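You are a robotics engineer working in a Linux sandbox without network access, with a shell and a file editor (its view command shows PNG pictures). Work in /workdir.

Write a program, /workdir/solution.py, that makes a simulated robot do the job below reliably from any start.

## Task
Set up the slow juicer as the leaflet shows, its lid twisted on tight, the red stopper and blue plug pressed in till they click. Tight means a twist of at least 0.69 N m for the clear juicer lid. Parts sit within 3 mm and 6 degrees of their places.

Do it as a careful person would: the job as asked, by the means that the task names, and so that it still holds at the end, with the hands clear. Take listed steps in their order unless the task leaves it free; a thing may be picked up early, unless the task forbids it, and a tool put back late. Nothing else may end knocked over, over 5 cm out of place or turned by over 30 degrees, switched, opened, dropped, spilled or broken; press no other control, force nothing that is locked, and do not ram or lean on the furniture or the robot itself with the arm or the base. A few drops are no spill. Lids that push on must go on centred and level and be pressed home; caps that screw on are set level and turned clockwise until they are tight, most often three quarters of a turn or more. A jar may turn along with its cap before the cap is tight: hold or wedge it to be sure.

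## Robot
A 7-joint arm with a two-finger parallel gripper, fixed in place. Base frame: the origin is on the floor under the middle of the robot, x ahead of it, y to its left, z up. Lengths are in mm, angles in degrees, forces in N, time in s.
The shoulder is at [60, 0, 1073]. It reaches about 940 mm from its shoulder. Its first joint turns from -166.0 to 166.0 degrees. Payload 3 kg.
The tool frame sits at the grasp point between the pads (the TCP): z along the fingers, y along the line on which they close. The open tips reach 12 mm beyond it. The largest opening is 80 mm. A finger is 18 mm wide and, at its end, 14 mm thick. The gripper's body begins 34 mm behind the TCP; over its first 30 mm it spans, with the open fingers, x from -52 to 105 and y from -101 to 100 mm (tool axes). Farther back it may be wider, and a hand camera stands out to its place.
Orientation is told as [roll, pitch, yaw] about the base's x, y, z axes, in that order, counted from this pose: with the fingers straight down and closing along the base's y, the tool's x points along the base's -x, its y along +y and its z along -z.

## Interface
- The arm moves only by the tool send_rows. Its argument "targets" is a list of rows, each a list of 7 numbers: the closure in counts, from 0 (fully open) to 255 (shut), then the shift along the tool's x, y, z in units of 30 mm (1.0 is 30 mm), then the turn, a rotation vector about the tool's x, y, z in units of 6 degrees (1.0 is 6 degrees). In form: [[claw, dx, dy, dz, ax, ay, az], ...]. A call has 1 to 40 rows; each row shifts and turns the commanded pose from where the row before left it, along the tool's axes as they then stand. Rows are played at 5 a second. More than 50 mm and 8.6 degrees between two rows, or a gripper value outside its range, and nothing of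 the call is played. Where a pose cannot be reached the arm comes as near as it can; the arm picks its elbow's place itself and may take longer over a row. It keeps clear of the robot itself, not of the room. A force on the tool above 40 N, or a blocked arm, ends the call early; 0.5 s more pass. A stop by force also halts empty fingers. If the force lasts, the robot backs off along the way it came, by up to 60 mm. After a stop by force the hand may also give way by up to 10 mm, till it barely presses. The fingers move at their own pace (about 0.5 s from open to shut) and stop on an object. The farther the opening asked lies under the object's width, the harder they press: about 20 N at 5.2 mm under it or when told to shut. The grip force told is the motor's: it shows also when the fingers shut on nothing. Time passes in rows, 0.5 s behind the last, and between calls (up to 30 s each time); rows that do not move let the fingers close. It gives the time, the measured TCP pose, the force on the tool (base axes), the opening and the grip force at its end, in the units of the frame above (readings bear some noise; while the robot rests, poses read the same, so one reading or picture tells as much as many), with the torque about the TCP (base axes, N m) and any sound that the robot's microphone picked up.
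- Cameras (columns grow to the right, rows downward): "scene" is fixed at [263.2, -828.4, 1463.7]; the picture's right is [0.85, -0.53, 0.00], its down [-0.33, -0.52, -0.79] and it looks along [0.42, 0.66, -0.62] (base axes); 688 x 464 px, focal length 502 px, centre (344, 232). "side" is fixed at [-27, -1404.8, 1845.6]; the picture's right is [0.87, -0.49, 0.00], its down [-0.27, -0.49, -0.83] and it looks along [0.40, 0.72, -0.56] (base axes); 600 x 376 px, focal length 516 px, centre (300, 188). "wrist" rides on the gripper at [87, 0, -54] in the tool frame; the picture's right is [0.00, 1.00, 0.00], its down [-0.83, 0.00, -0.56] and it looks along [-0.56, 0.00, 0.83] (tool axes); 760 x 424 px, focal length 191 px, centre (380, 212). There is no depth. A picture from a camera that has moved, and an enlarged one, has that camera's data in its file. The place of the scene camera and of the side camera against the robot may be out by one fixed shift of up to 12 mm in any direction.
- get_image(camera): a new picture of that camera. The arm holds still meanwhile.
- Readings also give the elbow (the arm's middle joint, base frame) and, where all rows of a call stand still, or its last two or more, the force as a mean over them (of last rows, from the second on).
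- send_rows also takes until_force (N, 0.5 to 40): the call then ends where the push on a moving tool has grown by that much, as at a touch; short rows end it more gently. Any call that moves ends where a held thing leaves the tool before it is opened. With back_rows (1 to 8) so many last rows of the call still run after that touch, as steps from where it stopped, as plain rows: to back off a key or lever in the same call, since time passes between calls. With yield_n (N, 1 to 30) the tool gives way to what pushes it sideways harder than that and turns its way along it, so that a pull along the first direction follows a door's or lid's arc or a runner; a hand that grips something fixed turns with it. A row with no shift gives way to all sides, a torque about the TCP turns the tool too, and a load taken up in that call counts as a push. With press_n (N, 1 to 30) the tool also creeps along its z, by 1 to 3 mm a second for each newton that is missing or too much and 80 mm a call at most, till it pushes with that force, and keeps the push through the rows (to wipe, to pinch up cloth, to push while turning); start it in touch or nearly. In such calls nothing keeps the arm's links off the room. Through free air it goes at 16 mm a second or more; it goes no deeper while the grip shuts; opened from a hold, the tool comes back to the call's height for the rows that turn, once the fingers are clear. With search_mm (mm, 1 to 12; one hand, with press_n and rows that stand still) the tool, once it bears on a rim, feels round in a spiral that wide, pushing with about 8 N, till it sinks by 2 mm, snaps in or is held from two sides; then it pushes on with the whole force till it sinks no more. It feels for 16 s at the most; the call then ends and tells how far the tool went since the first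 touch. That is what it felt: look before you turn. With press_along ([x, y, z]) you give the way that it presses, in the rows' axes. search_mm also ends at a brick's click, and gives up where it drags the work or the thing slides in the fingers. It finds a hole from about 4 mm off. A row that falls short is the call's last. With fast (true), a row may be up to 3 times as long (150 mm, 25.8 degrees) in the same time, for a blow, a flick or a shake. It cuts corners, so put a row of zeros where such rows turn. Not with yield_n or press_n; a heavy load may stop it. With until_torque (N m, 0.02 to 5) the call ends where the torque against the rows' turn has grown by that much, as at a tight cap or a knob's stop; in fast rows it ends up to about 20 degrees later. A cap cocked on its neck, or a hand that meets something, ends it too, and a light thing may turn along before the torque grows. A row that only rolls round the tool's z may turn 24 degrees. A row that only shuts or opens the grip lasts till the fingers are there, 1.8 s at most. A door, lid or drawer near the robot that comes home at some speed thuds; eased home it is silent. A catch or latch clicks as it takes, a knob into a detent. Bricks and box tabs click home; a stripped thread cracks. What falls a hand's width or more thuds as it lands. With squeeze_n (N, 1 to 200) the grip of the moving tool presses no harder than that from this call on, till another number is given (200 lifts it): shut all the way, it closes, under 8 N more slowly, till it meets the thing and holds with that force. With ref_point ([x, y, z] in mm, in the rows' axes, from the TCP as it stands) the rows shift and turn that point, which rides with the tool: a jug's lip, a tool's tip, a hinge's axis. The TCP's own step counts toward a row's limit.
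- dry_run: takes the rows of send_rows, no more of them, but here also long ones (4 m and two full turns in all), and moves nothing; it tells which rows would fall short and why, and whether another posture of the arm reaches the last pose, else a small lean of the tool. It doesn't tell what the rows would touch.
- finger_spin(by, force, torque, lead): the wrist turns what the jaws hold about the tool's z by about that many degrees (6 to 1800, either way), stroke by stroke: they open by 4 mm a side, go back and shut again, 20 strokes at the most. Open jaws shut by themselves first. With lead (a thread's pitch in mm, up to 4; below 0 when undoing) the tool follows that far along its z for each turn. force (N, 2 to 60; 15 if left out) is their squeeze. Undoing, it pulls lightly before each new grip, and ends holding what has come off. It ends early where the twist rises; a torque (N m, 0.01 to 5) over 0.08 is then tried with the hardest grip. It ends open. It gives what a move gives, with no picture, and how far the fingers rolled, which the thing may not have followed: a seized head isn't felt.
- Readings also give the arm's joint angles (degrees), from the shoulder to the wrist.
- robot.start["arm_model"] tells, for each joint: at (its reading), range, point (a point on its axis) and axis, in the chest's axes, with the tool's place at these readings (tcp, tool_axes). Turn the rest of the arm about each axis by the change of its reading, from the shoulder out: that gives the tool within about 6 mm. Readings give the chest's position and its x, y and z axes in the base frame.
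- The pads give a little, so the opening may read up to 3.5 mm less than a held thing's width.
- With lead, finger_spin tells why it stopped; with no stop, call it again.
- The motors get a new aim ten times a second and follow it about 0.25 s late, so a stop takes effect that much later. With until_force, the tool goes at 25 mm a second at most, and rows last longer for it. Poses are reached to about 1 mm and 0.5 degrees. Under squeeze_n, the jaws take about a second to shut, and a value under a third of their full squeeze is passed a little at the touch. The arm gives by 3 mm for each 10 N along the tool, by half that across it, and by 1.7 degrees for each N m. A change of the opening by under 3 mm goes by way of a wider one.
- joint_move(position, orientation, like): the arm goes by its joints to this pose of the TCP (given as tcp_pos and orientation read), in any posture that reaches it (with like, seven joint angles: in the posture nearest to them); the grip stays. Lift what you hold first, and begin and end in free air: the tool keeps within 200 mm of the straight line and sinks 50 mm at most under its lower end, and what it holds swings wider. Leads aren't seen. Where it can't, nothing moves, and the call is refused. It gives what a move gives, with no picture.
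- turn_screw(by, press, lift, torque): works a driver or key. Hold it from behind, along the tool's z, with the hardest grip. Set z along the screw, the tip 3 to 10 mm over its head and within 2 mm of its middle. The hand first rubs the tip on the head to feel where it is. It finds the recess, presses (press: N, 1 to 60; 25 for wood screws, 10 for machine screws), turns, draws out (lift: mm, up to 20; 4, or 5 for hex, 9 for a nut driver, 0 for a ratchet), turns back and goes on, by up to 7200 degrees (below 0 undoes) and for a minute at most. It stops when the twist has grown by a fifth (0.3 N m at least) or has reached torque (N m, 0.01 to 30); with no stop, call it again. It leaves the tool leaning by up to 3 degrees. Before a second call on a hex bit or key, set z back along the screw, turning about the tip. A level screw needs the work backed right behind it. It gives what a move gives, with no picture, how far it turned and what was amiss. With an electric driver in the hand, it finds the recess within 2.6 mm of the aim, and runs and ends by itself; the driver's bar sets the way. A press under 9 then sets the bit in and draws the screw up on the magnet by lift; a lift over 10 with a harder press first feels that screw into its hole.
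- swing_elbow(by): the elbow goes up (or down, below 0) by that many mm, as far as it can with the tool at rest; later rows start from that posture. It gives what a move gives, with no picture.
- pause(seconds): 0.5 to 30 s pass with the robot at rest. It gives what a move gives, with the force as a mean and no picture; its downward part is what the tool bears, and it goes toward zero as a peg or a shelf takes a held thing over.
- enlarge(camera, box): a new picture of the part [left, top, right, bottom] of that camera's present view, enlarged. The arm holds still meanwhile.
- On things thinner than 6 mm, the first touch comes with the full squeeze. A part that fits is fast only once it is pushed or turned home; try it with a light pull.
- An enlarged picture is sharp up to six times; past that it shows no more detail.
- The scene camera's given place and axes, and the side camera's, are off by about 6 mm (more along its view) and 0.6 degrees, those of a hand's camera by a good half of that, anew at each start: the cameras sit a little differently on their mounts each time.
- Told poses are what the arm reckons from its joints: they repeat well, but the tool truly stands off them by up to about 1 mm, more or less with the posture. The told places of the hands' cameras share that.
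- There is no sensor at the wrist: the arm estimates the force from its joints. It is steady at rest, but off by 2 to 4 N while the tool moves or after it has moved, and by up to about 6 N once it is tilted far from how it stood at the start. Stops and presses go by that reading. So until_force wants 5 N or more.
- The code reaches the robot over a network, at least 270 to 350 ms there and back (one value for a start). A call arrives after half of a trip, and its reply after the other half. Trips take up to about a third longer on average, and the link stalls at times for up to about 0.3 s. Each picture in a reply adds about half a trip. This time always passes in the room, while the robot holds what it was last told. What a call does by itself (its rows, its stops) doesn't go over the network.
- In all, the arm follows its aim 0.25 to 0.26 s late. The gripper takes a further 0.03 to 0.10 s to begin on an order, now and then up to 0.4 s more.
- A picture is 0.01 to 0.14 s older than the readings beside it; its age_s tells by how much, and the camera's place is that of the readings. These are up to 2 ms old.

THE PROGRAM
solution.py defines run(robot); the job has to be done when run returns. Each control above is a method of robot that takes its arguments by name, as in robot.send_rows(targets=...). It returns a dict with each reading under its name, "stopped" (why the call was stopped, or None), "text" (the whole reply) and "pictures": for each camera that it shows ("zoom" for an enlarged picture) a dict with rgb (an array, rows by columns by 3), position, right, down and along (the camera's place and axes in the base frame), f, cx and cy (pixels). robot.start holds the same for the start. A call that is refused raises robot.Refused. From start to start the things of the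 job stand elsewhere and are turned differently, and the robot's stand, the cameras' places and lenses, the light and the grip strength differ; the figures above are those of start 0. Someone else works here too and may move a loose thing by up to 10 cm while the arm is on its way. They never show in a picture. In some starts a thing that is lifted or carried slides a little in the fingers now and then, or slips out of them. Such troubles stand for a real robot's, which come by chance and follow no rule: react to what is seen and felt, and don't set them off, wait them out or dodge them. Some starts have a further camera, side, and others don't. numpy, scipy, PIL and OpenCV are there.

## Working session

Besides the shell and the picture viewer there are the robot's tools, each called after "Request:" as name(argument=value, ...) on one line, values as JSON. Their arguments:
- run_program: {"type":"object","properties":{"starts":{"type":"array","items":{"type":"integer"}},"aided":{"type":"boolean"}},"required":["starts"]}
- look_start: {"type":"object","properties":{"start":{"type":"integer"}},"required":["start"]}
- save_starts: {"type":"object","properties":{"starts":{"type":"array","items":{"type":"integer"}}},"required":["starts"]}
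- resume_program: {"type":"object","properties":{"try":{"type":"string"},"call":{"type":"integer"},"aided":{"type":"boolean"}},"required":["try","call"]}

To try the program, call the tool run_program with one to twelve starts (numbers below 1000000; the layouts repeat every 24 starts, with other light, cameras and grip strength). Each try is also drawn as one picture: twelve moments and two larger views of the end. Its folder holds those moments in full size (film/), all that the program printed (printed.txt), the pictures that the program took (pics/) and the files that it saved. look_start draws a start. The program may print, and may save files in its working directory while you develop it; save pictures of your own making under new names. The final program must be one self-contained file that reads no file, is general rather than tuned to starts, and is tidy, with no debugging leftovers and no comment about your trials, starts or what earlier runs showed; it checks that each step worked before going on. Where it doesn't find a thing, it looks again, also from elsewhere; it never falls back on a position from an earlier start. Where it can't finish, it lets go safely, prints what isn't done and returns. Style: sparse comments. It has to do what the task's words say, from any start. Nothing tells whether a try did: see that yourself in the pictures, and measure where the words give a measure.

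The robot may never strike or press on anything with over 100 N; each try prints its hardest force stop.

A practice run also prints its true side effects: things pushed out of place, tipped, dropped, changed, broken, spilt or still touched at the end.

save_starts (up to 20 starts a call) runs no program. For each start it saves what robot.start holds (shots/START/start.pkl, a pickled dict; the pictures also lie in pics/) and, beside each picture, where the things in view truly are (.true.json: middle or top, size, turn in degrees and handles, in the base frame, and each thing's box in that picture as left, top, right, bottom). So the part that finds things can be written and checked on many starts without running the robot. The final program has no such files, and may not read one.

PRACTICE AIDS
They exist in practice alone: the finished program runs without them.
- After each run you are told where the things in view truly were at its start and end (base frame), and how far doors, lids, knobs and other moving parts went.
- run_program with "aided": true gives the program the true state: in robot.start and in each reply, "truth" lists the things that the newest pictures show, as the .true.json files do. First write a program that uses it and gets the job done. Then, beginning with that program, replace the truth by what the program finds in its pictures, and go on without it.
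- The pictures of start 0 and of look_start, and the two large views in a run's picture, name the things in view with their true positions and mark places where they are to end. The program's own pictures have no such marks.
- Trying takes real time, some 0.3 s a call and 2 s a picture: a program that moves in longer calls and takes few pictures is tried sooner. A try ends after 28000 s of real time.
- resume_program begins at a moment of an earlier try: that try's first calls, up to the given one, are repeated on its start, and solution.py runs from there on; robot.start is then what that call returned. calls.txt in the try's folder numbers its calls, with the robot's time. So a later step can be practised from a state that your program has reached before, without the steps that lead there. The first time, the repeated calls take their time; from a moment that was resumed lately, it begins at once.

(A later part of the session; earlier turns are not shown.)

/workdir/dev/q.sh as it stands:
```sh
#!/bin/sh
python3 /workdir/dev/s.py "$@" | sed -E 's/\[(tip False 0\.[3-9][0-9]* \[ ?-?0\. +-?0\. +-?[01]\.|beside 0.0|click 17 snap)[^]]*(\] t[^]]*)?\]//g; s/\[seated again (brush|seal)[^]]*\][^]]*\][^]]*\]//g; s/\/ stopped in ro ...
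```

Request:
run_program(starts=[84,85,86,87,88,89,90,91,96,97,98,99])

```text
start 84: the program ran to its end; ended at 810 s after 342 calls; force stops 0; side effects: none; picture: runs/042_start84/film.png
truly, at the start (base frame, mm): clear juice beaker middle [337.0, 460.0, 791.0], turned -32.0 degrees; black pulp beaker middle [648.0, 213.0, 791.0], turned -34.0 degrees; green froth sieve middle [582.0, 159.0, 776.0], turned 58.0 degrees; clear juicing drum middle [438.0, 792.0, 788.0], turned 174.0 degrees; yellow shaft seal middle [366.0, 356.0, 764.0], turned -174.0 degrees; white wiper frame middle [222.0, 703.0, 794.0], turned -61.0 degrees; gold strainer basket middle [305.0, 572.0, 800.0], turned -128.0 degrees; brown auger middle [496.0, 260.0, 805.0], turned -152.0 degrees; red hopper middle [911.0, 161.0, 771.0], turned -168.0 degrees; black pusher middle [758.0, -13.0, 789.0], turned -65.0 degrees; orange cleaning brush middle [515.0, 317.0, 818.0], turned -45.0 degrees; clear juicer lid middle [761.0, 339.0, 810.0], turned -45.0 degrees; red spout stopper middle [754.0, 222.0, 774.0], turned -25.0 degrees; blue pulp plug middle [486.0, 416.0, 774.0], turned 112.0 degrees; juicer motor base middle [578.0, 479.0, 820.0], turned -45.0 degrees; beige prep board middle [536.0, 437.0, 767.0], turned -45.0 degrees
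truly, at the end (base frame, mm): clear juice beaker middle [507.0, 551.0, 799.0], turned -1.0 degrees; black pulp beaker middle [651.0, 408.0, 799.0], turned -94.0 degrees; green froth sieve middle [508.0, 552.0, 824.0], turned -122.0 degrees; clear juicing drum middle [577.0, 480.0, 870.0], turned -46.0 degrees; yellow shaft seal middle [579.0, 479.0, 854.0], turned -70.0 degrees; white wiper frame middle [579.0, 478.0, 880.0], turned -49.0 degrees; gold strainer basket middle [579.0, 479.0, 886.0], turned -40.0 degrees; brown auger middle [579.0, 479.0, 903.0], turned 22.0 degrees; red hopper middle [579.0, 479.0, 991.0], turned -175.0 degrees; black pusher middle [579.0, 478.0, 989.0], turned -105.0 degrees; orange cleaning brush middle [588.0, 393.0, 826.0], turned -75.0 degrees; clear juicer lid middle [578.0, 479.0, 936.0], turned -165.0 degrees; red spout stopper middle [516.0, 542.0, 888.0], turned 34.0 degrees; blue pulp plug middle [638.0, 418.0, 888.0], turned -119.0 degrees; juicer motor base middle [578.0, 479.0, 820.0], turned -45.0 degrees; beige prep board middle [536.0, 437.0, 767.0], turned -45.0 degrees
The juicer is set up.

start 85: the program ran to its end; ended at 858 s after 347 calls; force stops 0; side effects: none; picture: runs/042_start85/film.png
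truly, at the start (base frame, mm): clear juice beaker middle [456.0, 303.0, 791.0], turned -104.0 degrees; black pulp beaker middle [537.0, 200.0, 791.0], turned 125.0 degrees; green froth sieve middle [720.0, 93.0, 776.0], turned -97.0 degrees; clear juicing drum middle [530.0, 704.0, 788.0], turned 98.0 degrees; yellow shaft seal middle [376.0, 363.0, 768.0], turned -136.0 degrees; white wiper frame middle [263.0, 615.0, 794.0], turned 51.0 degrees; gold strainer basket middle [410.0, 453.0, 800.0], turned -144.0 degrees; brown auger middle [639.0, 207.0, 805.0], turned -45.0 degrees; red hopper middle [937.0, 37.0, 771.0], turned 20.0 degrees; black pusher middle [803.0, -25.0, 801.0], turned -162.0 degrees; orange cleaning brush middle [585.0, 246.0, 818.0], turned -45.0 degrees; clear juicer lid middle [863.0, 195.0, 810.0], turned -70.0 degrees; red spout stopper middle [522.0, 348.0, 774.0], turned -132.0 degrees; blue pulp plug middle [311.0, 465.0, 774.0], turned -150.0 degrees; juicer motor base middle [649.0, 409.0, 820.0], turned -45.0 degrees; beige prep board middle [607.0, 366.0, 767.0], turned -45.0 degrees
truly, at the end (base frame, mm): clear juice beaker middle [578.0, 481.0, 799.0], turned 55.0 degrees; black pulp beaker middle [721.0, 337.0, 799.0], turned -105.0 degrees; green froth sieve middle [578.0, 481.0, 824.0], turned 142.0 degrees; clear juicing drum middle [648.0, 410.0, 870.0], turned -44.0 degrees; yellow shaft seal middle [650.0, 409.0, 854.0], turned -151.0 degrees; white wiper frame middle [650.0, 410.0, 880.0], turned 136.0 degrees; gold strainer basket middle [650.0, 410.0, 886.0], turned 107.0 degrees; brown auger middle [649.0, 409.0, 903.0], turned 19.0 degrees; red hopper middle [649.0, 409.0, 991.0], turned -10.0 degrees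; black pusher middle [649.0, 410.0, 989.0], turned -143.0 degrees; orange cleaning brush middle [659.0, 322.0, 826.0], turned -95.0 degrees; clear juicer lid middle [649.0, 409.0, 936.0], turned -169.0 degrees; red spout stopper middle [586.0, 471.0, 888.0], turned 104.0 degrees; blue pulp plug middle [710.0, 349.0, 888.0], turned -80.0 degrees; juicer motor base middle [649.0, 409.0, 820.0], turned -45.0 degrees; beige prep board middle [607.0, 366.0, 767.0], turned -45.0 degrees
The juicer is set up.

start 86: the program ran to its end; ended at 759 s after 369 calls; force stops 0; side effects: none; picture: runs/042_start86/film.png
truly, at the start (base frame, mm): clear juice beaker middle [366.0, 506.0, 791.0], turned 4.0 degrees; black pulp beaker middle [669.0, 91.0, 791.0], turned -88.0 degrees; green froth sieve middle [593.0, 2.0, 776.0], turned 138.0 degrees; clear juicing drum middle [517.0, 597.0, 786.0], turned -139.0 degrees; yellow shaft seal middle [487.0, 107.0, 768.0], turned -43.0 degrees; white wiper frame middle [210.0, 544.0, 794.0], turned 82.0 degrees; gold strainer basket middle [315.0, 397.0, 800.0], turned -45.0 degrees; brown auger middle [704.0, -69.0, 805.0], turned 38.0 degrees; red hopper middle [859.0, 0.0, 778.0], turned 121.0 degrees; black pusher middle [759.0, -151.0, 789.0], turned 67.0 degrees; orange cleaning brush middle [515.0, 175.0, 818.0], turned -45.0 degrees; clear juicer lid middle [761.0, 198.0, 810.0], turned -45.0 degrees; red spout stopper middle [453.0, 139.0, 774.0], turned 68.0 degrees; blue pulp plug middle [401.0, 322.0, 774.0], turned -103.0 degrees; juicer motor base middle [578.0, 338.0, 820.0], turned -45.0 degrees; beige prep board middle [536.0, 296.0, 767.0], turned -45.0 degrees
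truly, at the end (base frame, mm): clear juice beaker middle [506.0, 411.0, 799.0], turned 116.0 degrees; black pulp beaker middle [651.0, 266.0, 799.0], turned -89.0 degrees; green froth sieve middle [506.0, 411.0, 824.0], turned -112.0 degrees; clear juicing drum middle [577.0, 339.0, 870.0], turned -46.0 degrees; yellow shaft seal middle [578.0, 338.0, 854.0], turned 126.0 degrees; white wiper frame middle [578.0, 337.0, 880.0], turned 133.0 degrees; gold strainer basket middle [578.0, 337.0, 886.0], turned 154.0 degrees; brown auger middle [578.0, 338.0, 903.0], turned 21.0 degrees; red hopper middle [578.0, 338.0, 991.0], turned -96.0 degrees; black pusher middle [578.0, 338.0, 989.0], turned 129.0 degrees; orange cleaning brush middle [589.0, 251.0, 826.0], turned -95.0 degrees; clear juicer lid middle [578.0, 338.0, 936.0], turned 114.0 degrees; red spout stopper middle [517.0, 402.0, 888.0], turned 177.0 degrees; blue pulp plug middle [637.0, 276.0, 888.0], turned -164.0 degrees; juicer motor base middle [578.0, 338.0, 820.0], turned -45.0 degrees; beige prep board middle [536.0, 296.0, 767.0], turned -45.0 degrees
The juicer is set up.

start 87: the program ran to its end; ended at 726 s after 328 calls; force stops 0; side effects: none; picture: runs/042_start87/film.png
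truly, at the start (base frame, mm): clear juice beaker middle [378.0, 362.0, 791.0], turned -16.0 degrees; black pulp beaker middle [534.0, 103.0, 786.0], turned -47.0 degrees; green froth sieve middle [409.0, 264.0, 776.0], turned -61.0 degrees; clear juicing drum middle [420.0, 668.0, 790.0], turned 166.0 degrees; yellow shaft seal middle [472.0, 342.0, 768.0], turned 177.0 degrees; white wiper frame middle [179.0, 620.0, 792.0], turned 37.0 degrees; gold strainer basket middle [315.0, 467.0, 800.0], turned -45.0 degrees; brown auger middle [494.0, 184.0, 805.0], turned 116.0 degrees; red hopper middle [851.0, 56.0, 778.0], turned 125.0 degrees; black pusher middle [820.0, -38.0, 775.0], turned -131.0 degrees; orange cleaning brush middle [515.0, 246.0, 818.0], turned -45.0 degrees; clear juicer lid middle [761.0, 269.0, 810.0], turned -45.0 degrees; red spout stopper middle [725.0, 182.0, 774.0], turned 135.0 degrees; blue pulp plug middle [577.0, 559.0, 774.0], turned -78.0 degrees
truly, at the end (base frame, mm): clear juice beaker middle [507.0, 481.0, 799.0], turned 4.0 degrees; black pulp beaker middle [651.0, 338.0, 799.0], turned -48.0 degrees; green froth sieve middle [507.0, 482.0, 824.0], turned 39.0 degrees; clear juicing drum middle [578.0, 409.0, 870.0], turned -44.0 degrees; yellow shaft seal middle [578.0, 409.0, 854.0], turned 22.0 degrees; white wiper frame middle [579.0, 408.0, 880.0], turned 139.0 degrees; gold strainer basket middle [579.0, 409.0, 886.0], turned 136.0 degrees; brown auger middle [579.0, 409.0, 903.0], turned -165.0 degrees; red hopper middle [578.0, 409.0, 991.0], turned -101.0 degrees; black pusher middle [578.0, 409.0, 989.0], turned -16.0 degrees; orange cleaning brush middle [588.0, 322.0, 826.0], turned -65.0 degrees; clear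 juicer lid middle [579.0, 409.0, 936.0], turned -124.0 degrees; red spout stopper middle [516.0, 470.0, 888.0], turned -153.0 degrees; blue pulp plug middle [640.0, 349.0, 889.0], turned -168.0 degrees; juicer motor base middle [579.0, 409.0, 820.0], turned -45.0 degrees; beige prep board middle [536.0, 366.0, 767.0], turned -45.0 degrees
The juicer is set up.

start 88: the program ran to its end; ended at 682 s after 307 calls; force stops 0; side effects: none; picture: runs/042_start88/film.png
truly, at the start (base frame, mm): clear juice beaker middle [471.0, 625.0, 786.0], turned -150.0 degrees; black pulp beaker middle [532.0, 200.0, 791.0], turned -45.0 degrees; green froth sieve middle [441.0, 250.0, 776.0], turned 120.0 degrees; clear juicing drum middle [287.0, 818.0, 787.0], turned 138.0 degrees; yellow shaft seal middle [71.0, 543.0, 768.0], turned 95.0 degrees; white wiper frame middle [141.0, 738.0, 794.0], turned -123.0 degrees; gold strainer basket middle [171.0, 499.0, 800.0], turned -132.0 degrees; brown auger middle [286.0, 435.0, 805.0], turned -81.0 degrees; red hopper middle [645.0, 238.0, 783.0], turned -33.0 degrees; black pusher middle [593.0, 114.0, 801.0], turned 6.0 degrees; orange cleaning brush middle [338.0, 352.0, 818.0], turned -45.0 degrees; clear juicer lid middle [584.0, 375.0, 810.0], turned -45.0 degrees; red spout stopper middle [256.0, 321.0, 762.0], turned -162.0 degrees; blue pulp plug middle [304.0, 660.0, 774.0], turned -81.0 degrees; juicer motor base middle [402.0, 515.0, 820.0], turned -45.0 degrees; beige prep board middle [359.0, 472.0, 767.0], turned -45.0 degrees
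truly, at the end (base frame, mm): clear juice beaker middle [331.0, 587.0, 799.0], turned 89.0 degrees; black pulp beaker middle [473.0, 443.0, 799.0], turned -56.0 degrees; green froth sieve middle [330.0, 587.0, 824.0], turned -130.0 degrees; clear juicing drum middle [401.0, 516.0, 870.0], turned -48.0 degrees; yellow shaft seal middle [402.0, 515.0, 854.0], turned -96.0 degrees; white wiper frame middle [402.0, 516.0, 880.0], turned 135.0 degrees; gold strainer basket middle [402.0, 515.0, 886.0], turned 77.0 degrees; brown auger middle [402.0, 515.0, 903.0], turned 21.0 degrees; red hopper middle [402.0, 515.0, 991.0], turned -132.0 degrees; black pusher middle [402.0, 515.0, 989.0], turned 17.0 degrees; orange cleaning brush middle [412.0, 428.0, 826.0], turned -85.0 degrees; clear juicer lid middle [401.0, 515.0, 936.0], turned -117.0 degrees; red spout stopper middle [342.0, 581.0, 888.0], turned -44.0 degrees; blue pulp plug middle [459.0, 452.0, 889.0], turned 86.0 degrees; juicer motor base middle [402.0, 515.0, 820.0], turned -45.0 degrees; beige prep board middle [359.0, 472.0, 767.0], turned -45.0 degrees
The juicer is set up.

start 89: the program ran to its end; ended at 878 s after 348 calls; force stops 0; side effects: none; picture: runs/042_start89/film.png
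truly, at the start (base frame, mm): clear juice beaker middle [370.0, 371.0, 791.0], turned 172.0 degrees; black pulp beaker middle [709.0, 94.0, 791.0], turned -45.0 degrees; green froth sieve middle [606.0, 117.0, 776.0], turned -118.0 degrees; clear juicing drum middle [373.0, 707.0, 790.0], turned 145.0 degrees; yellow shaft seal middle [528.0, 630.0, 763.0], turned 12.0 degrees; white wiper frame middle [207.0, 582.0, 794.0], turned -159.0 degrees; gold strainer basket middle [271.0, 442.0, 800.0], turned 30.0 degrees; brown auger middle [568.0, 207.0, 805.0], turned -45.0 degrees; red hopper middle [914.0, 122.0, 778.0], turned 76.0 degrees; black pusher middle [759.0, -39.0, 789.0], turned -45.0 degrees; orange cleaning brush middle [515.0, 246.0, 818.0], turned -45.0 degrees; clear juicer lid middle [761.0, 269.0, 810.0], turned -45.0 degrees; red spout stopper middle [548.0, 284.0, 774.0], turned -127.0 degrees; blue pulp plug middle [366.0, 552.0, 774.0], turned -29.0 degrees
truly, at the end (base frame, mm): clear juice beaker middle [507.0, 481.0, 799.0], turned -97.0 degrees; black pulp beaker middle [651.0, 336.0, 799.0], turned -95.0 degrees; green froth sieve middle [507.0, 481.0, 824.0], turned 132.0 degrees; clear juicing drum middle [578.0, 409.0, 870.0], turned -45.0 degrees; yellow shaft seal middle [578.0, 408.0, 854.0], turned 47.0 degrees; white wiper frame middle [578.0, 408.0, 880.0], turned 138.0 degrees; gold strainer basket middle [578.0, 408.0, 886.0], turned -140.0 degrees; brown auger middle [579.0, 408.0, 903.0], turned -45.0 degrees; red hopper middle [578.0, 409.0, 991.0], turned 61.0 degrees; black pusher middle [579.0, 409.0, 989.0], turned 155.0 degrees; orange cleaning brush middle [589.0, 322.0, 826.0], turned -95.0 degrees; clear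 juicer lid middle [578.0, 409.0, 936.0], turned 135.0 degrees; red spout stopper middle [516.0, 471.0, 888.0], turned -79.0 degrees; blue pulp plug middle [639.0, 348.0, 888.0], turned -81.0 degrees; juicer motor base middle [578.0, 409.0, 820.0], turned -45.0 degrees; beige prep board middle [536.0, 366.0, 767.0], turned -45.0 degrees
The juicer is set up.

start 90: the program ran to its end; ended at 805 s after 335 calls; force stops 0; side effects: none; picture: runs/042_start90/film.png
truly, at the start (base frame, mm): clear juice beaker middle [361.0, 374.0, 791.0], turned 12.0 degrees; black pulp beaker middle [752.0, 194.0, 791.0], turned -46.0 degrees; green froth sieve middle [661.0, 83.0, 776.0], turned 5.0 degrees; clear juicing drum middle [440.0, 708.0, 790.0], turned -23.0 degrees; yellow shaft seal middle [481.0, 257.0, 768.0], turned -110.0 degrees; white wiper frame middle [219.0, 542.0, 794.0], turned 53.0 degrees; gold strainer basket middle [395.0, 525.0, 800.0], turned -116.0 degrees; brown auger middle [590.0, 165.0, 805.0], turned 88.0 degrees; red hopper middle [913.0, 136.0, 781.0], turned -97.0 degrees; black pusher middle [796.0, -47.0, 774.0], turned 41.0 degrees; orange cleaning brush middle [550.0, 281.0, 818.0], turned -45.0 degrees; clear juicer lid middle [796.0, 304.0, 810.0], turned -45.0 degrees; red spout stopper middle [434.0, 317.0, 774.0], turned -19.0 degrees; blue pulp plug middle [643.0, 606.0, 762.0], turned -52.0 degrees
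truly, at the end (base frame, mm): clear juice beaker middle [542.0, 516.0, 799.0], turned 122.0 degrees; black pulp beaker middle [686.0, 372.0, 799.0], turned -6.0 degrees; green froth sieve middle [542.0, 516.0, 824.0], turned -165.0 degrees; clear juicing drum middle [613.0, 444.0, 870.0], turned -43.0 degrees; yellow shaft seal middle [614.0, 444.0, 854.0], turned -138.0 degrees; white wiper frame middle [614.0, 444.0, 880.0], turned -42.0 degrees; gold strainer basket middle [614.0, 444.0, 886.0], turned -20.0 degrees; brown auger middle [614.0, 444.0, 903.0], turned 136.0 degrees; red hopper middle [613.0, 443.0, 991.0], turned -117.0 degrees; black pusher middle [614.0, 443.0, 989.0], turned 165.0 degrees; orange cleaning brush middle [624.0, 358.0, 826.0], turned -95.0 degrees; clear juicer lid middle [614.0, 443.0, 936.0], turned -174.0 degrees; red spout stopper middle [550.0, 504.0, 888.0], turned 123.0 degrees; blue pulp plug middle [676.0, 385.0, 888.0], turned -54.0 degrees; juicer motor base middle [614.0, 444.0, 820.0], turned -45.0 degrees; beige prep board middle [571.0, 402.0, 767.0], turned -45.0 degrees
The juicer is set up.

start 91: the program ran to its end; ended at 713 s after 322 calls; force stops 0; side effects: none; picture: runs/042_start91/film.png
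truly, at the start (base frame, mm): clear juice beaker middle [75.0, 478.0, 791.0], turned -22.0 degrees; black pulp beaker middle [602.0, 110.0, 779.0], turned -161.0 degrees; green froth sieve middle [402.0, 286.0, 776.0], turned -30.0 degrees; clear juicing drum middle [12.0, 795.0, 790.0], turned -32.0 degrees; yellow shaft seal middle [208.0, 300.0, 763.0], turned -62.0 degrees; white wiper frame middle [-116.0, 677.0, 790.0], turned 38.0 degrees; gold strainer basket middle [110.0, 622.0, 800.0], turned -133.0 degrees; brown auger middle [382.0, 148.0, 805.0], turned -117.0 degrees; red hopper middle [658.0, 255.0, 783.0], turned -98.0 degrees; black pusher middle [483.0, 213.0, 801.0], turned -1.0 degrees; orange cleaning brush middle [267.0, 352.0, 818.0], turned -45.0 degrees; clear juicer lid middle [513.0, 375.0, 810.0], turned -45.0 degrees; red spout stopper middle [383.0, 617.0, 774.0], turned 135.0 degrees; blue pulp plug middle [267.0, 286.0, 774.0], turned -99.0 degrees; juicer motor base middle [331.0, 515.0, 820.0], turned -45.0 degrees; beige prep board middle [288.0, 472.0, 767.0], turned -45.0 degrees
truly, at the end (base frame, mm): clear juice beaker middle [260.0, 587.0, 799.0], turned -2.0 degrees; black pulp beaker middle [403.0, 443.0, 799.0], turned 159.0 degrees; green froth sieve middle [260.0, 588.0, 824.0], turned 10.0 degrees; clear juicing drum middle [330.0, 516.0, 870.0], turned -46.0 degrees; yellow shaft seal middle [331.0, 515.0, 854.0], turned 138.0 degrees; white wiper frame middle [331.0, 514.0, 880.0], turned 137.0 degrees; gold strainer basket middle [331.0, 514.0, 886.0], turned -132.0 degrees; brown auger middle [331.0, 515.0, 903.0], turned -97.0 degrees; red hopper middle [330.0, 515.0, 991.0], turned -119.0 degrees;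 black pusher middle [330.0, 516.0, 989.0], turned 98.0 degrees; orange cleaning brush middle [341.0, 428.0, 826.0], turned -85.0 degrees; clear juicer lid middle [330.0, 515.0, 936.0], turned 164.0 degrees; red spout stopper middle [269.0, 578.0, 888.0], turned 45.0 degrees; blue pulp plug middle [390.0, 454.0, 889.0], turned -99.0 degrees; juicer motor base middle [331.0, 515.0, 820.0], turned -45.0 degrees; beige prep board middle [289.0, 472.0, 767.0], turned -45.0 degrees
The juicer is set up.

start 96: the program ran to its end; ended at 681 s after 312 calls; force stops 0; side effects: none; picture: runs/042_start96/film.png
truly, at the start (base frame, mm): clear juice beaker middle [593.0, 52.0, 791.0], turned -90.0 degrees; black pulp beaker middle [660.0, -509.0, 786.0], turned 139.0 degrees; green froth sieve middle [555.0, -488.0, 776.0], turned 4.0 degrees; clear juicing drum middle [818.0, 229.0, 790.0], turned 156.0 degrees; yellow shaft seal middle [634.0, -36.0, 768.0], turned 158.0 degrees; white wiper frame middle [609.0, 342.0, 794.0], turned -111.0 degrees; gold strainer basket middle [572.0, 180.0, 800.0], turned 136.0 degrees; brown auger middle [589.0, -216.0, 805.0], turned -163.0 degrees; red hopper middle [777.0, -459.0, 783.0], turned -60.0 degrees; black pusher middle [598.0, -371.0, 801.0], turned 12.0 degrees; orange cleaning brush middle [588.0, -140.0, 818.0], turned -90.0 degrees; clear juicer lid middle [751.0, -285.0, 810.0], turned -4.0 degrees; red spout stopper middle [502.0, 41.0, 762.0], turned 159.0 degrees; blue pulp plug middle [552.0, -101.0, 774.0], turned 124.0 degrees; beige prep board middle [688.0, -70.0, 767.0], turned -90.0 degrees; juicer motor base middle [748.0, -70.0, 820.0], turned -90.0 degrees
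truly, at the end (base frame, mm): clear juice beaker middle [748.0, 31.0, 799.0], turned 0.0 degrees; black pulp beaker middle [748.0, -171.0, 799.0], turned -103.0 degrees; green froth sieve middle [750.0, 31.0, 824.0], turned -177.0 degrees; clear juicing drum middle [749.0, -69.0, 870.0], turned -90.0 degrees; yellow shaft seal middle [748.0, -70.0, 854.0], turned 178.0 degrees; white wiper frame middle [750.0, -71.0, 880.0], turned 99.0 degrees; gold strainer basket middle [749.0, -70.0, 886.0], turned -41.0 degrees; brown auger middle [748.0, -70.0, 903.0], turned -83.0 degrees; red hopper middle [749.0, -70.0, 991.0], turned 62.0 degrees; black pusher middle [749.0, -69.0, 989.0], turned -167.0 degrees; orange cleaning brush middle [694.0, -138.0, 826.0], turned -110.0 degrees; clear juicer lid middle [749.0, -70.0, 936.0], turned -75.0 degrees; red spout stopper middle [749.0, 18.0, 888.0], turned -131.0 degrees; blue pulp plug middle [748.0, -155.0, 889.0], turned 133.0 degrees; juicer motor base middle [748.0, -70.0, 820.0], turned -90.0 degrees; beige prep board middle [688.0, -70.0, 767.0], turned -90.0 degrees
The juicer is set up.

start 97: the program ran to its end; ended at 735 s after 322 calls; force stops 0; side effects: none; picture: runs/042_start97/film.png
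truly, at the start (base frame, mm): clear juice beaker middle [134.0, 365.0, 787.0], turned -120.0 degrees; black pulp beaker middle [523.0, 165.0, 779.0], turned -134.0 degrees; green froth sieve middle [373.0, 302.0, 776.0], turned 166.0 degrees; clear juicing drum middle [91.0, 863.0, 790.0], turned -64.0 degrees; yellow shaft seal middle [112.0, 474.0, 768.0], turned 102.0 degrees; white wiper frame middle [-144.0, 752.0, 794.0], turned 39.0 degrees; gold strainer basket middle [-4.0, 644.0, 800.0], turned -45.0 degrees; brown auger middle [257.0, 284.0, 805.0], turned 153.0 degrees; red hopper middle [555.0, 299.0, 783.0], turned 172.0 degrees; black pusher middle [395.0, 205.0, 801.0], turned -152.0 degrees; orange cleaning brush middle [197.0, 423.0, 818.0], turned -45.0 degrees; clear juicer lid middle [443.0, 445.0, 810.0], turned -45.0 degrees; red spout stopper middle [383.0, 595.0, 774.0], turned 120.0 degrees; blue pulp plug middle [311.0, 673.0, 774.0], turned -47.0 degrees
truly, at the end (base frame, mm): clear juice beaker middle [189.0, 658.0, 799.0], turned -52.0 degrees; black pulp beaker middle [332.0, 514.0, 799.0], turned 176.0 degrees; green froth sieve middle [190.0, 658.0, 824.0], turned -114.0 degrees; clear juicing drum middle [260.0, 586.0, 870.0], turned -45.0 degrees; yellow shaft seal middle [261.0, 586.0, 854.0], turned -159.0 degrees; white wiper frame middle [261.0, 587.0, 880.0], turned 46.0 degrees; gold strainer basket middle [261.0, 586.0, 886.0], turned 15.0 degrees; brown auger middle [260.0, 586.0, 903.0], turned -156.0 degrees; red hopper middle [260.0, 585.0, 991.0], turned -167.0 degrees; black pusher middle [259.0, 586.0, 989.0], turned -32.0 degrees; orange cleaning brush middle [270.0, 499.0, 826.0], turned -84.0 degrees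; clear juicer lid middle [260.0, 586.0, 936.0], turned -84.0 degrees; red spout stopper middle [198.0, 648.0, 888.0], turned 79.0 degrees; blue pulp plug middle [321.0, 525.0, 888.0], turned -108.0 degrees; juicer motor base middle [260.0, 586.0, 820.0], turned -45.0 degrees; beige prep board middle [218.0, 543.0, 767.0], turned -45.0 degrees
The juicer is set up.

start 98: the program ran to its end; ended at 750 s after 326 calls; force stops 0; side effects: none; picture: runs/042_start98/film.png
truly, at the start (base frame, mm): clear juice beaker middle [419.0, 279.0, 791.0], turned -19.0 degrees; black pulp beaker middle [786.0, -119.0, 779.0], turned -30.0 degrees; green froth sieve middle [691.0, -76.0, 776.0], turned -7.0 degrees; clear juicing drum middle [472.0, 644.0, 786.0], turned 159.0 degrees; yellow shaft seal middle [174.0, 404.0, 763.0], turned 71.0 degrees; white wiper frame middle [223.0, 572.0, 794.0], turned -75.0 degrees; gold strainer basket middle [334.0, 421.0, 800.0], turned -24.0 degrees; brown auger middle [614.0, -12.0, 805.0], turned -139.0 degrees; red hopper middle [847.0, 91.0, 783.0], turned -45.0 degrees; black pusher middle [895.0, 0.0, 789.0], turned 48.0 degrees; orange cleaning brush middle [515.0, 175.0, 818.0], turned -45.0 degrees; clear juicer lid middle [756.0, 179.0, 810.0], turned -145.0 degrees; red spout stopper middle [753.0, 32.0, 774.0], turned -149.0 degrees; blue pulp plug middle [666.0, 445.0, 762.0], turned 149.0 degrees
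truly, at the end (base frame, mm): clear juice beaker middle [507.0, 410.0, 799.0], turned 51.0 degrees; black pulp beaker middle [651.0, 266.0, 799.0], turned 0.0 degrees; green froth sieve middle [507.0, 411.0, 824.0], turned 163.0 degrees; clear juicing drum middle [578.0, 339.0, 870.0], turned -47.0 degrees; yellow shaft seal middle [578.0, 338.0, 854.0], turned -55.0 degrees; white wiper frame middle [578.0, 339.0, 880.0], turned -46.0 degrees; gold strainer basket middle [578.0, 338.0, 886.0], turned 165.0 degrees; brown auger middle [579.0, 338.0, 903.0], turned 71.0 degrees; red hopper middle [578.0, 338.0, 991.0], turned -75.0 degrees; black pusher middle [578.0, 338.0, 989.0], turned 159.0 degrees; orange cleaning brush middle [589.0, 251.0, 826.0], turned -55.0 degrees; clear juicer lid middle [578.0, 338.0, 936.0], turned -27.0 degrees; red spout stopper middle [518.0, 402.0, 888.0], turned -81.0 degrees; blue pulp plug middle [637.0, 275.0, 888.0], turned -84.0 degrees; juicer motor base middle [579.0, 338.0, 820.0], turned -45.0 degrees; beige prep board middle [536.0, 296.0, 767.0], turned -45.0 degrees
The juicer is set up.

start 99: the program ran to its end; ended at 810 s after 332 calls; force stops 0; side effects: none; picture: runs/042_start99/film.png
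truly, at the start (base frame, mm): clear juice beaker middle [418.0, 491.0, 791.0], turned -45.0 degrees; black pulp beaker middle [677.0, 146.0, 791.0], turned 120.0 degrees; green froth sieve middle [703.0, 283.0, 776.0], turned -170.0 degrees; clear juicing drum middle [469.0, 751.0, 790.0], turned 31.0 degrees; yellow shaft seal middle [361.0, 428.0, 763.0], turned 97.0 degrees; white wiper frame middle [215.0, 747.0, 790.0], turned 176.0 degrees; gold strainer basket middle [317.0, 524.0, 800.0], turned -126.0 degrees; brown auger middle [603.0, 313.0, 805.0], turned -45.0 degrees; red hopper middle [915.0, 229.0, 783.0], turned 124.0 degrees; black pusher middle [500.0, 308.0, 801.0], turned 33.0 degrees; orange cleaning brush middle [550.0, 352.0, 818.0], turned -45.0 degrees; clear juicer lid middle [796.0, 375.0, 810.0], turned -45.0 degrees; red spout stopper middle [595.0, 397.0, 774.0], turned -40.0 degrees; blue pulp plug middle [421.0, 390.0, 774.0], turned -161.0 degrees
truly, at the end (base frame, mm): clear juice beaker middle [542.0, 587.0, 799.0], turned 75.0 degrees; black pulp beaker middle [687.0, 443.0, 799.0], turned 100.0 degrees; green froth sieve middle [542.0, 588.0, 824.0], turned -30.0 degrees; clear juicing drum middle [613.0, 515.0, 870.0], turned -46.0 degrees; yellow shaft seal middle [614.0, 515.0, 854.0], turned 175.0 degrees; white wiper frame middle [613.0, 514.0, 880.0], turned 132.0 degrees; gold strainer basket middle [614.0, 514.0, 886.0], turned 52.0 degrees; brown auger middle [614.0, 515.0, 903.0], turned 81.0 degrees; red hopper middle [613.0, 514.0, 991.0], turned 115.0 degrees; black pusher middle [613.0, 514.0, 989.0], turned -107.0 degrees; orange cleaning brush middle [624.0, 429.0, 826.0], turned -65.0 degrees; clear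 juicer lid middle [613.0, 515.0, 936.0], turned -157.0 degrees; red spout stopper middle [553.0, 578.0, 888.0], turned 10.0 degrees; blue pulp plug middle [673.0, 453.0, 889.0], turned -74.0 degrees; juicer motor base middle [614.0, 515.0, 820.0], turned -45.0 degrees; beige prep board middle [571.0, 472.0, 767.0], turned -45.0 degrees
The juicer is set up.
```

```bash
cd /workdir/dev; ./q.sh 042 | cut -c1-800; for s in 96 97; do grep -E "wiper" ../runs/042_start$s/log.txt | grep -v -E "check|view" | cut -c1-150; grep -A14 "MOVE wiper" ../runs/042_start$s/log.txt | grep -E "in hand|down" | cut -c1-150; echo; done
```

```text
042_start84 grip 30.8 juice pulp sieve *drum drum stopp plug [click 17 1.69] [click 24 snap -0.51] *seal seal wiper strai auger [down (0, 0) [ 0. -0.6 15.1] t0.2 y-0.1] [wiggle 36 0.08] lid [seated again lid [1.3 1.4] [-2. 0.6 -0.3] t0.1 y-0.0] [twist 0 True 92.5] hoppe pushe brush [tip False 0.48 [ 0. 0. -2.2] t0.0 y0.0] | The juicer is set up.
042_start85 grip 26.6 juice pulp sieve drum stopp [TROUBLE the stopper is not where it was t 243.7] [locate stopper [None, 0.39, 0.54] [-108.8 -101.6 10.2] t93.2 y-34.3] *strai *stopp stopp plug seal wiper strai auger lid [twist 0 False 114.4] [twist 1 False 44.9] [twist 2 True 9.8] hoppe pushe brush | The juicer is set up.
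042_start86 grip 39.7 juice !95.1 stopped in row 8: the held thing left the tool; the commanded pose is now the measured one [TROUBLE the juice beaker is not in the fingers t 95.1] [locate juice beaker [None, 0.46, 0.26] [-219.1 -22.7 0. ] t0.3 y0.0] juice [TROUBLE the juice beaker is not where it was t 115.0] [locate juice beaker [None, 0.51, 0.24] [-268. -33. -0.1] t0.0 y0.0] juice pulp sieve drum stopp plug seal wiper strai auger [down (0, 0) [ 0.4 0.9 14.7] t0.2 y-0.1] [wiggle 36 2.52] lid [twist 0 True 101.1] hoppe pushe !640.0 stopped in row 10: the held thing left the tool; the commanded pose is now the measured on [TROUBLE the pusher is not in the fingers t 640.0] [locate pusher [None, 0.68, 0.31] [ 380.5 -178.7 -0. ] t0.1 y0.0] pushe !668.9 stopped in row 14: the held thing left t
042_start87 grip 32.7 juice pulp sieve drum stopp plug seal wiper strai auger lid [twist 0 False 113.7] [twist 1 False 43.6] [twist 2 False 43.8] [twist 3 True 54.4] !556.8 stopped in row 4: the held thing left the tool; the commanded pose is now the measured one hoppe *pushe pushe [down (0, 0) [ 0.1 -0.7 4.4] t0.3 y-0.0] brush [tip False 0.49 [-0. 0. -2.] t0.0 y-0.0] | The juicer is set up.
042_start88 grip 32.8 juice pulp sieve drum stopp plug seal wiper strai auger [down (0, 0) [ 0.5 0.1 15.4] t0.2 y0.0] [wiggle 36 0.84] lid [twist 0 True 113.3] hoppe pushe brush | The juicer is set up.
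042_start89 grip 43.8 juice pulp [seated again pulp beaker [1.4 1.2] [1.3 1.6 0.2] t0.1 y-0.0] sieve drum *auger stopp plug [click 17 2.29] [click 24 snap -0.41] *seal seal wiper strai auger lid [twist 0 True 93.6] hoppe pushe !784.4 stopped in row 12: the held thing left the tool; the commanded pose is now the measured on [TROUBLE the pusher is not in the fingers t 784.4] [locate pusher [None, 0.61, 0.25] [ 274.7 -115.3 0. ] t0.1 y-0.0] pushe brush [tip False 0.48 [-0. -0. -2.8] t0.0 y-0.0] [down (0, 0) [-1.2 -0.3 -2.8] t0.1 y0.0] | The juicer is set up.
042_start90 grip 42.2 *plug juice pulp sieve drum stopp plug !354.5 heard: thud [TROUBLE the plug is not in the fingers t 354.5] [locate plug [None, 0.38, 0.0, 0.5] [-383.3 -107.3 13.1] t92.8 y-130.9] plug [click 17 2.36] [click 24 snap 0.16] seal wiper strai auger lid [twist 0 True 101.4] hoppe pushe [seated again pusher [0.7 1. ] [0.5 0.2 0.3] t0.1 y-0.0] brush | The juicer is set up.
042_start91 grip 38.8 juice pulp sieve drum stopp plug *seal seal wiper strai auger [down (0, 0) [-0.3 0.4 14.8] t0.1 y-0.2] [wiggle 36 0.55] lid [twist 0 False 113.7] [twist 1 True 10.9] hoppe pushe brush | The juicer is set up.
042_start96 grip 27.0 juice pulp sieve drum stopp plug seal wiper strai auger [down (0, 0) [ 1.3 0.9 14.3] t0.2 y0.3] [wiggle 36 1.66] lid [down (0, 0) [ 0.3 -0.5 7.9] t0.1 y-0.1] [down (0, 0) [1.4 1.1 9.4] t0.3 y-0.0] [down (2.5, 0) [-3.7 -0.9 10.4] t0.1 y-0.1] [down (-2.5, 0) [ 2.1 1. -0.9] t0.6 y-0.1] [twist 0 True 106.4] hoppe pushe brush [tip False 0.45 [-0. 0. -3.] t0.0 y0.0] [down (0, 0) [-1. 0.8 -2.8] t0.2 y-0.3] | The juicer is set up.
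042_start97 grip 28.9 juice pulp [TROUBLE the pulp beaker is not in the fingers t 137.3] !138.3 stopped in row 1: the held thing left the tool; the commanded pose is now the measured one [locate pulp beaker [None, 0.72, 0.22] [ 496.3 -113.8 -12. ] t0.1 y-0.0] pulp sieve drum stopp plug seal wiper [TROUBLE the wiper has shifted t 424.3] wiper strai auger lid [twist 0 False 114.1] [twist 1 True 1.8] hoppe pushe brush | The juicer is set up.
042_start98 grip 35.7 juice [locate hopper [0.3] [365.4 14.2 0. ] t0.3 y-0.0] pulp [locate hopper [0.38] [365.8 14.4 0.1] t0.4 y-0.0] sieve drum stopp [locate plug [0.03, None, None] [-13.1 137.8 -12.1] t0.1 y0.0] plug [click 17 2.37] [click 24 snap -0.13] *seal seal wiper strai auger lid [twist 0 True 93.5] [locate hopper [0.4] [365.3 14.6 0.1] t0.5 y-0.0] hoppe pushe brush [tip False 0.48 [ 0. 0. -2.2] t0.0 y-0.0] | The juicer is set up.
042_start99 grip 35.8 juice [TROUBLE the juice beaker is not where it was t 80.0] [locate juice beaker [None, 0.48] [-210.1 -114.4 -0.1] t0.1 y-0.0] juice pulp sieve drum *auger stopp plug seal wiper strai auger [down (0, 0) [ 1.4 -0.1 12.2] t0.3 y-0.2] [wiggle 36 -0.46] lid [twist 0 True 92.9] hoppe [in hand 0.35 0.68 [0.7] tool [-1.7 2.4 4.1] [ 1.8 -1.7 -4.4] t2.8 y0.0 SLID] pushe brush [tip False 0.46 [-0. 0. -2.5] t0.0 y-0.0] [down (0, 0) [-2.4 0.6 7.2] t0.6 y0.1] | The juicer is set up.
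locate wiper [None, 0.56] d=[-412.5 -138.8    0.1] tilt=0.2 yaw=149.3
MOVE wiper True 1.82 0.0 23.3 t 353.5
  confirm wiper [1.1] [1.] d=[-0.6 -0.3 -0.2] tilt=0.2 yaw=1.7
  confirm wiper [1.1 1. ] [1.  0.9] d=[-0.  -0.2 -0.1] tilt=0.0 yaw=0.3
  seated wiper 0.77 [0.9] d=[ 0.9  0.1 -0.5] tilt=0.1 yaw=-0.3

locate wiper [None, 0.64] d=[-402.7 -167.4    0.1] tilt=0.1 yaw=164.3
MOVE wiper True 1.82 0.0 23.3 t 417.3
  confirm wiper [1.2] [1.] d=[ 0.1 -0.3  0. ] tilt=0.1 yaw=8.6
TROUBLE the wiper has shifted t 424.3
MOVE wiper True 1.82 0.0 23.3 t 432.6
  confirm wiper [1.1] [1.] d=[1.1 0.2 0.1] tilt=0.1 yaw=1.3
  confirm wiper [1.2 1.3] [1. 1.] d=[-0.7  0.3  0.1] tilt=0.1 yaw=-0.0
  seated wiper 1.12 [1.] d=[ 0.8 -0.7  0.2] tilt=0.1 yaw=0.2
```

```bash
cd /workdir/dev && ls && wc -l a_geom.py b_shape.py c_models.py d_view.py e_fit.py f_arm.py g_plan.py h_job.py && cat b.sh
```

```text
a_geom.py
all.py
b.sh
b_shape.py
c.py
c_models.py
cal0.pkl
calib0.py
d_view.py
e1.py
e2.py
e3.py
e_fit.py
ed.py
f_arm.old
f_arm.py
g_plan.bak
g_plan.old
g_plan.py
h_job.old
h_job.py
h_job.v2
l.sh
leaf.pkl
lib0.py
look.txt
m.py
mk.sh
mont.py
o1.txt
o2.txt
q.sh
rl.py
s.py
t10.py
t11.py
t12.py
t13.py
t14.py
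t15.py
t16.py
t17.py
t18.py
t19.py
t2.py
t20.py
t21.py
t22.py
t23.py
t24.py
t25.py
t26.py
t27.py
t28.py
t29.py
t3.py
t30.py
t31.py
t32.py
t33.py
t34.py
t35.py
t36.py
t37.py
t38.py
t39.py
t4.py
t40.py
t41.py
t42.py
t43.py
t44.py
t5.py
t6.py
t7.py
t8.py
t9.py
x1.py
x2.py
x3.py
z_debug.py
   85 a_geom.py
  222 b_shape.py
   70 c_models.py
  131 d_view.py
  339 e_fit.py
  145 f_arm.py
  358 g_plan.py
  566 h_job.py
 1916 total
#!/bin/sh
cd /workdir/dev
cat a_geom.py b_shape.py c_models.py d_view.py e_fit.py f_arm.py g_plan.py h_job.py > all.py
if [ "$1" = clean ]; then grep -v '#D$' all.py > ../solution.py; else cat all.py z_debug.py "$@" > ../solution.py; fi
python3 -c "import ast;ast.parse(open('/workdir/solution.py').read())"
```

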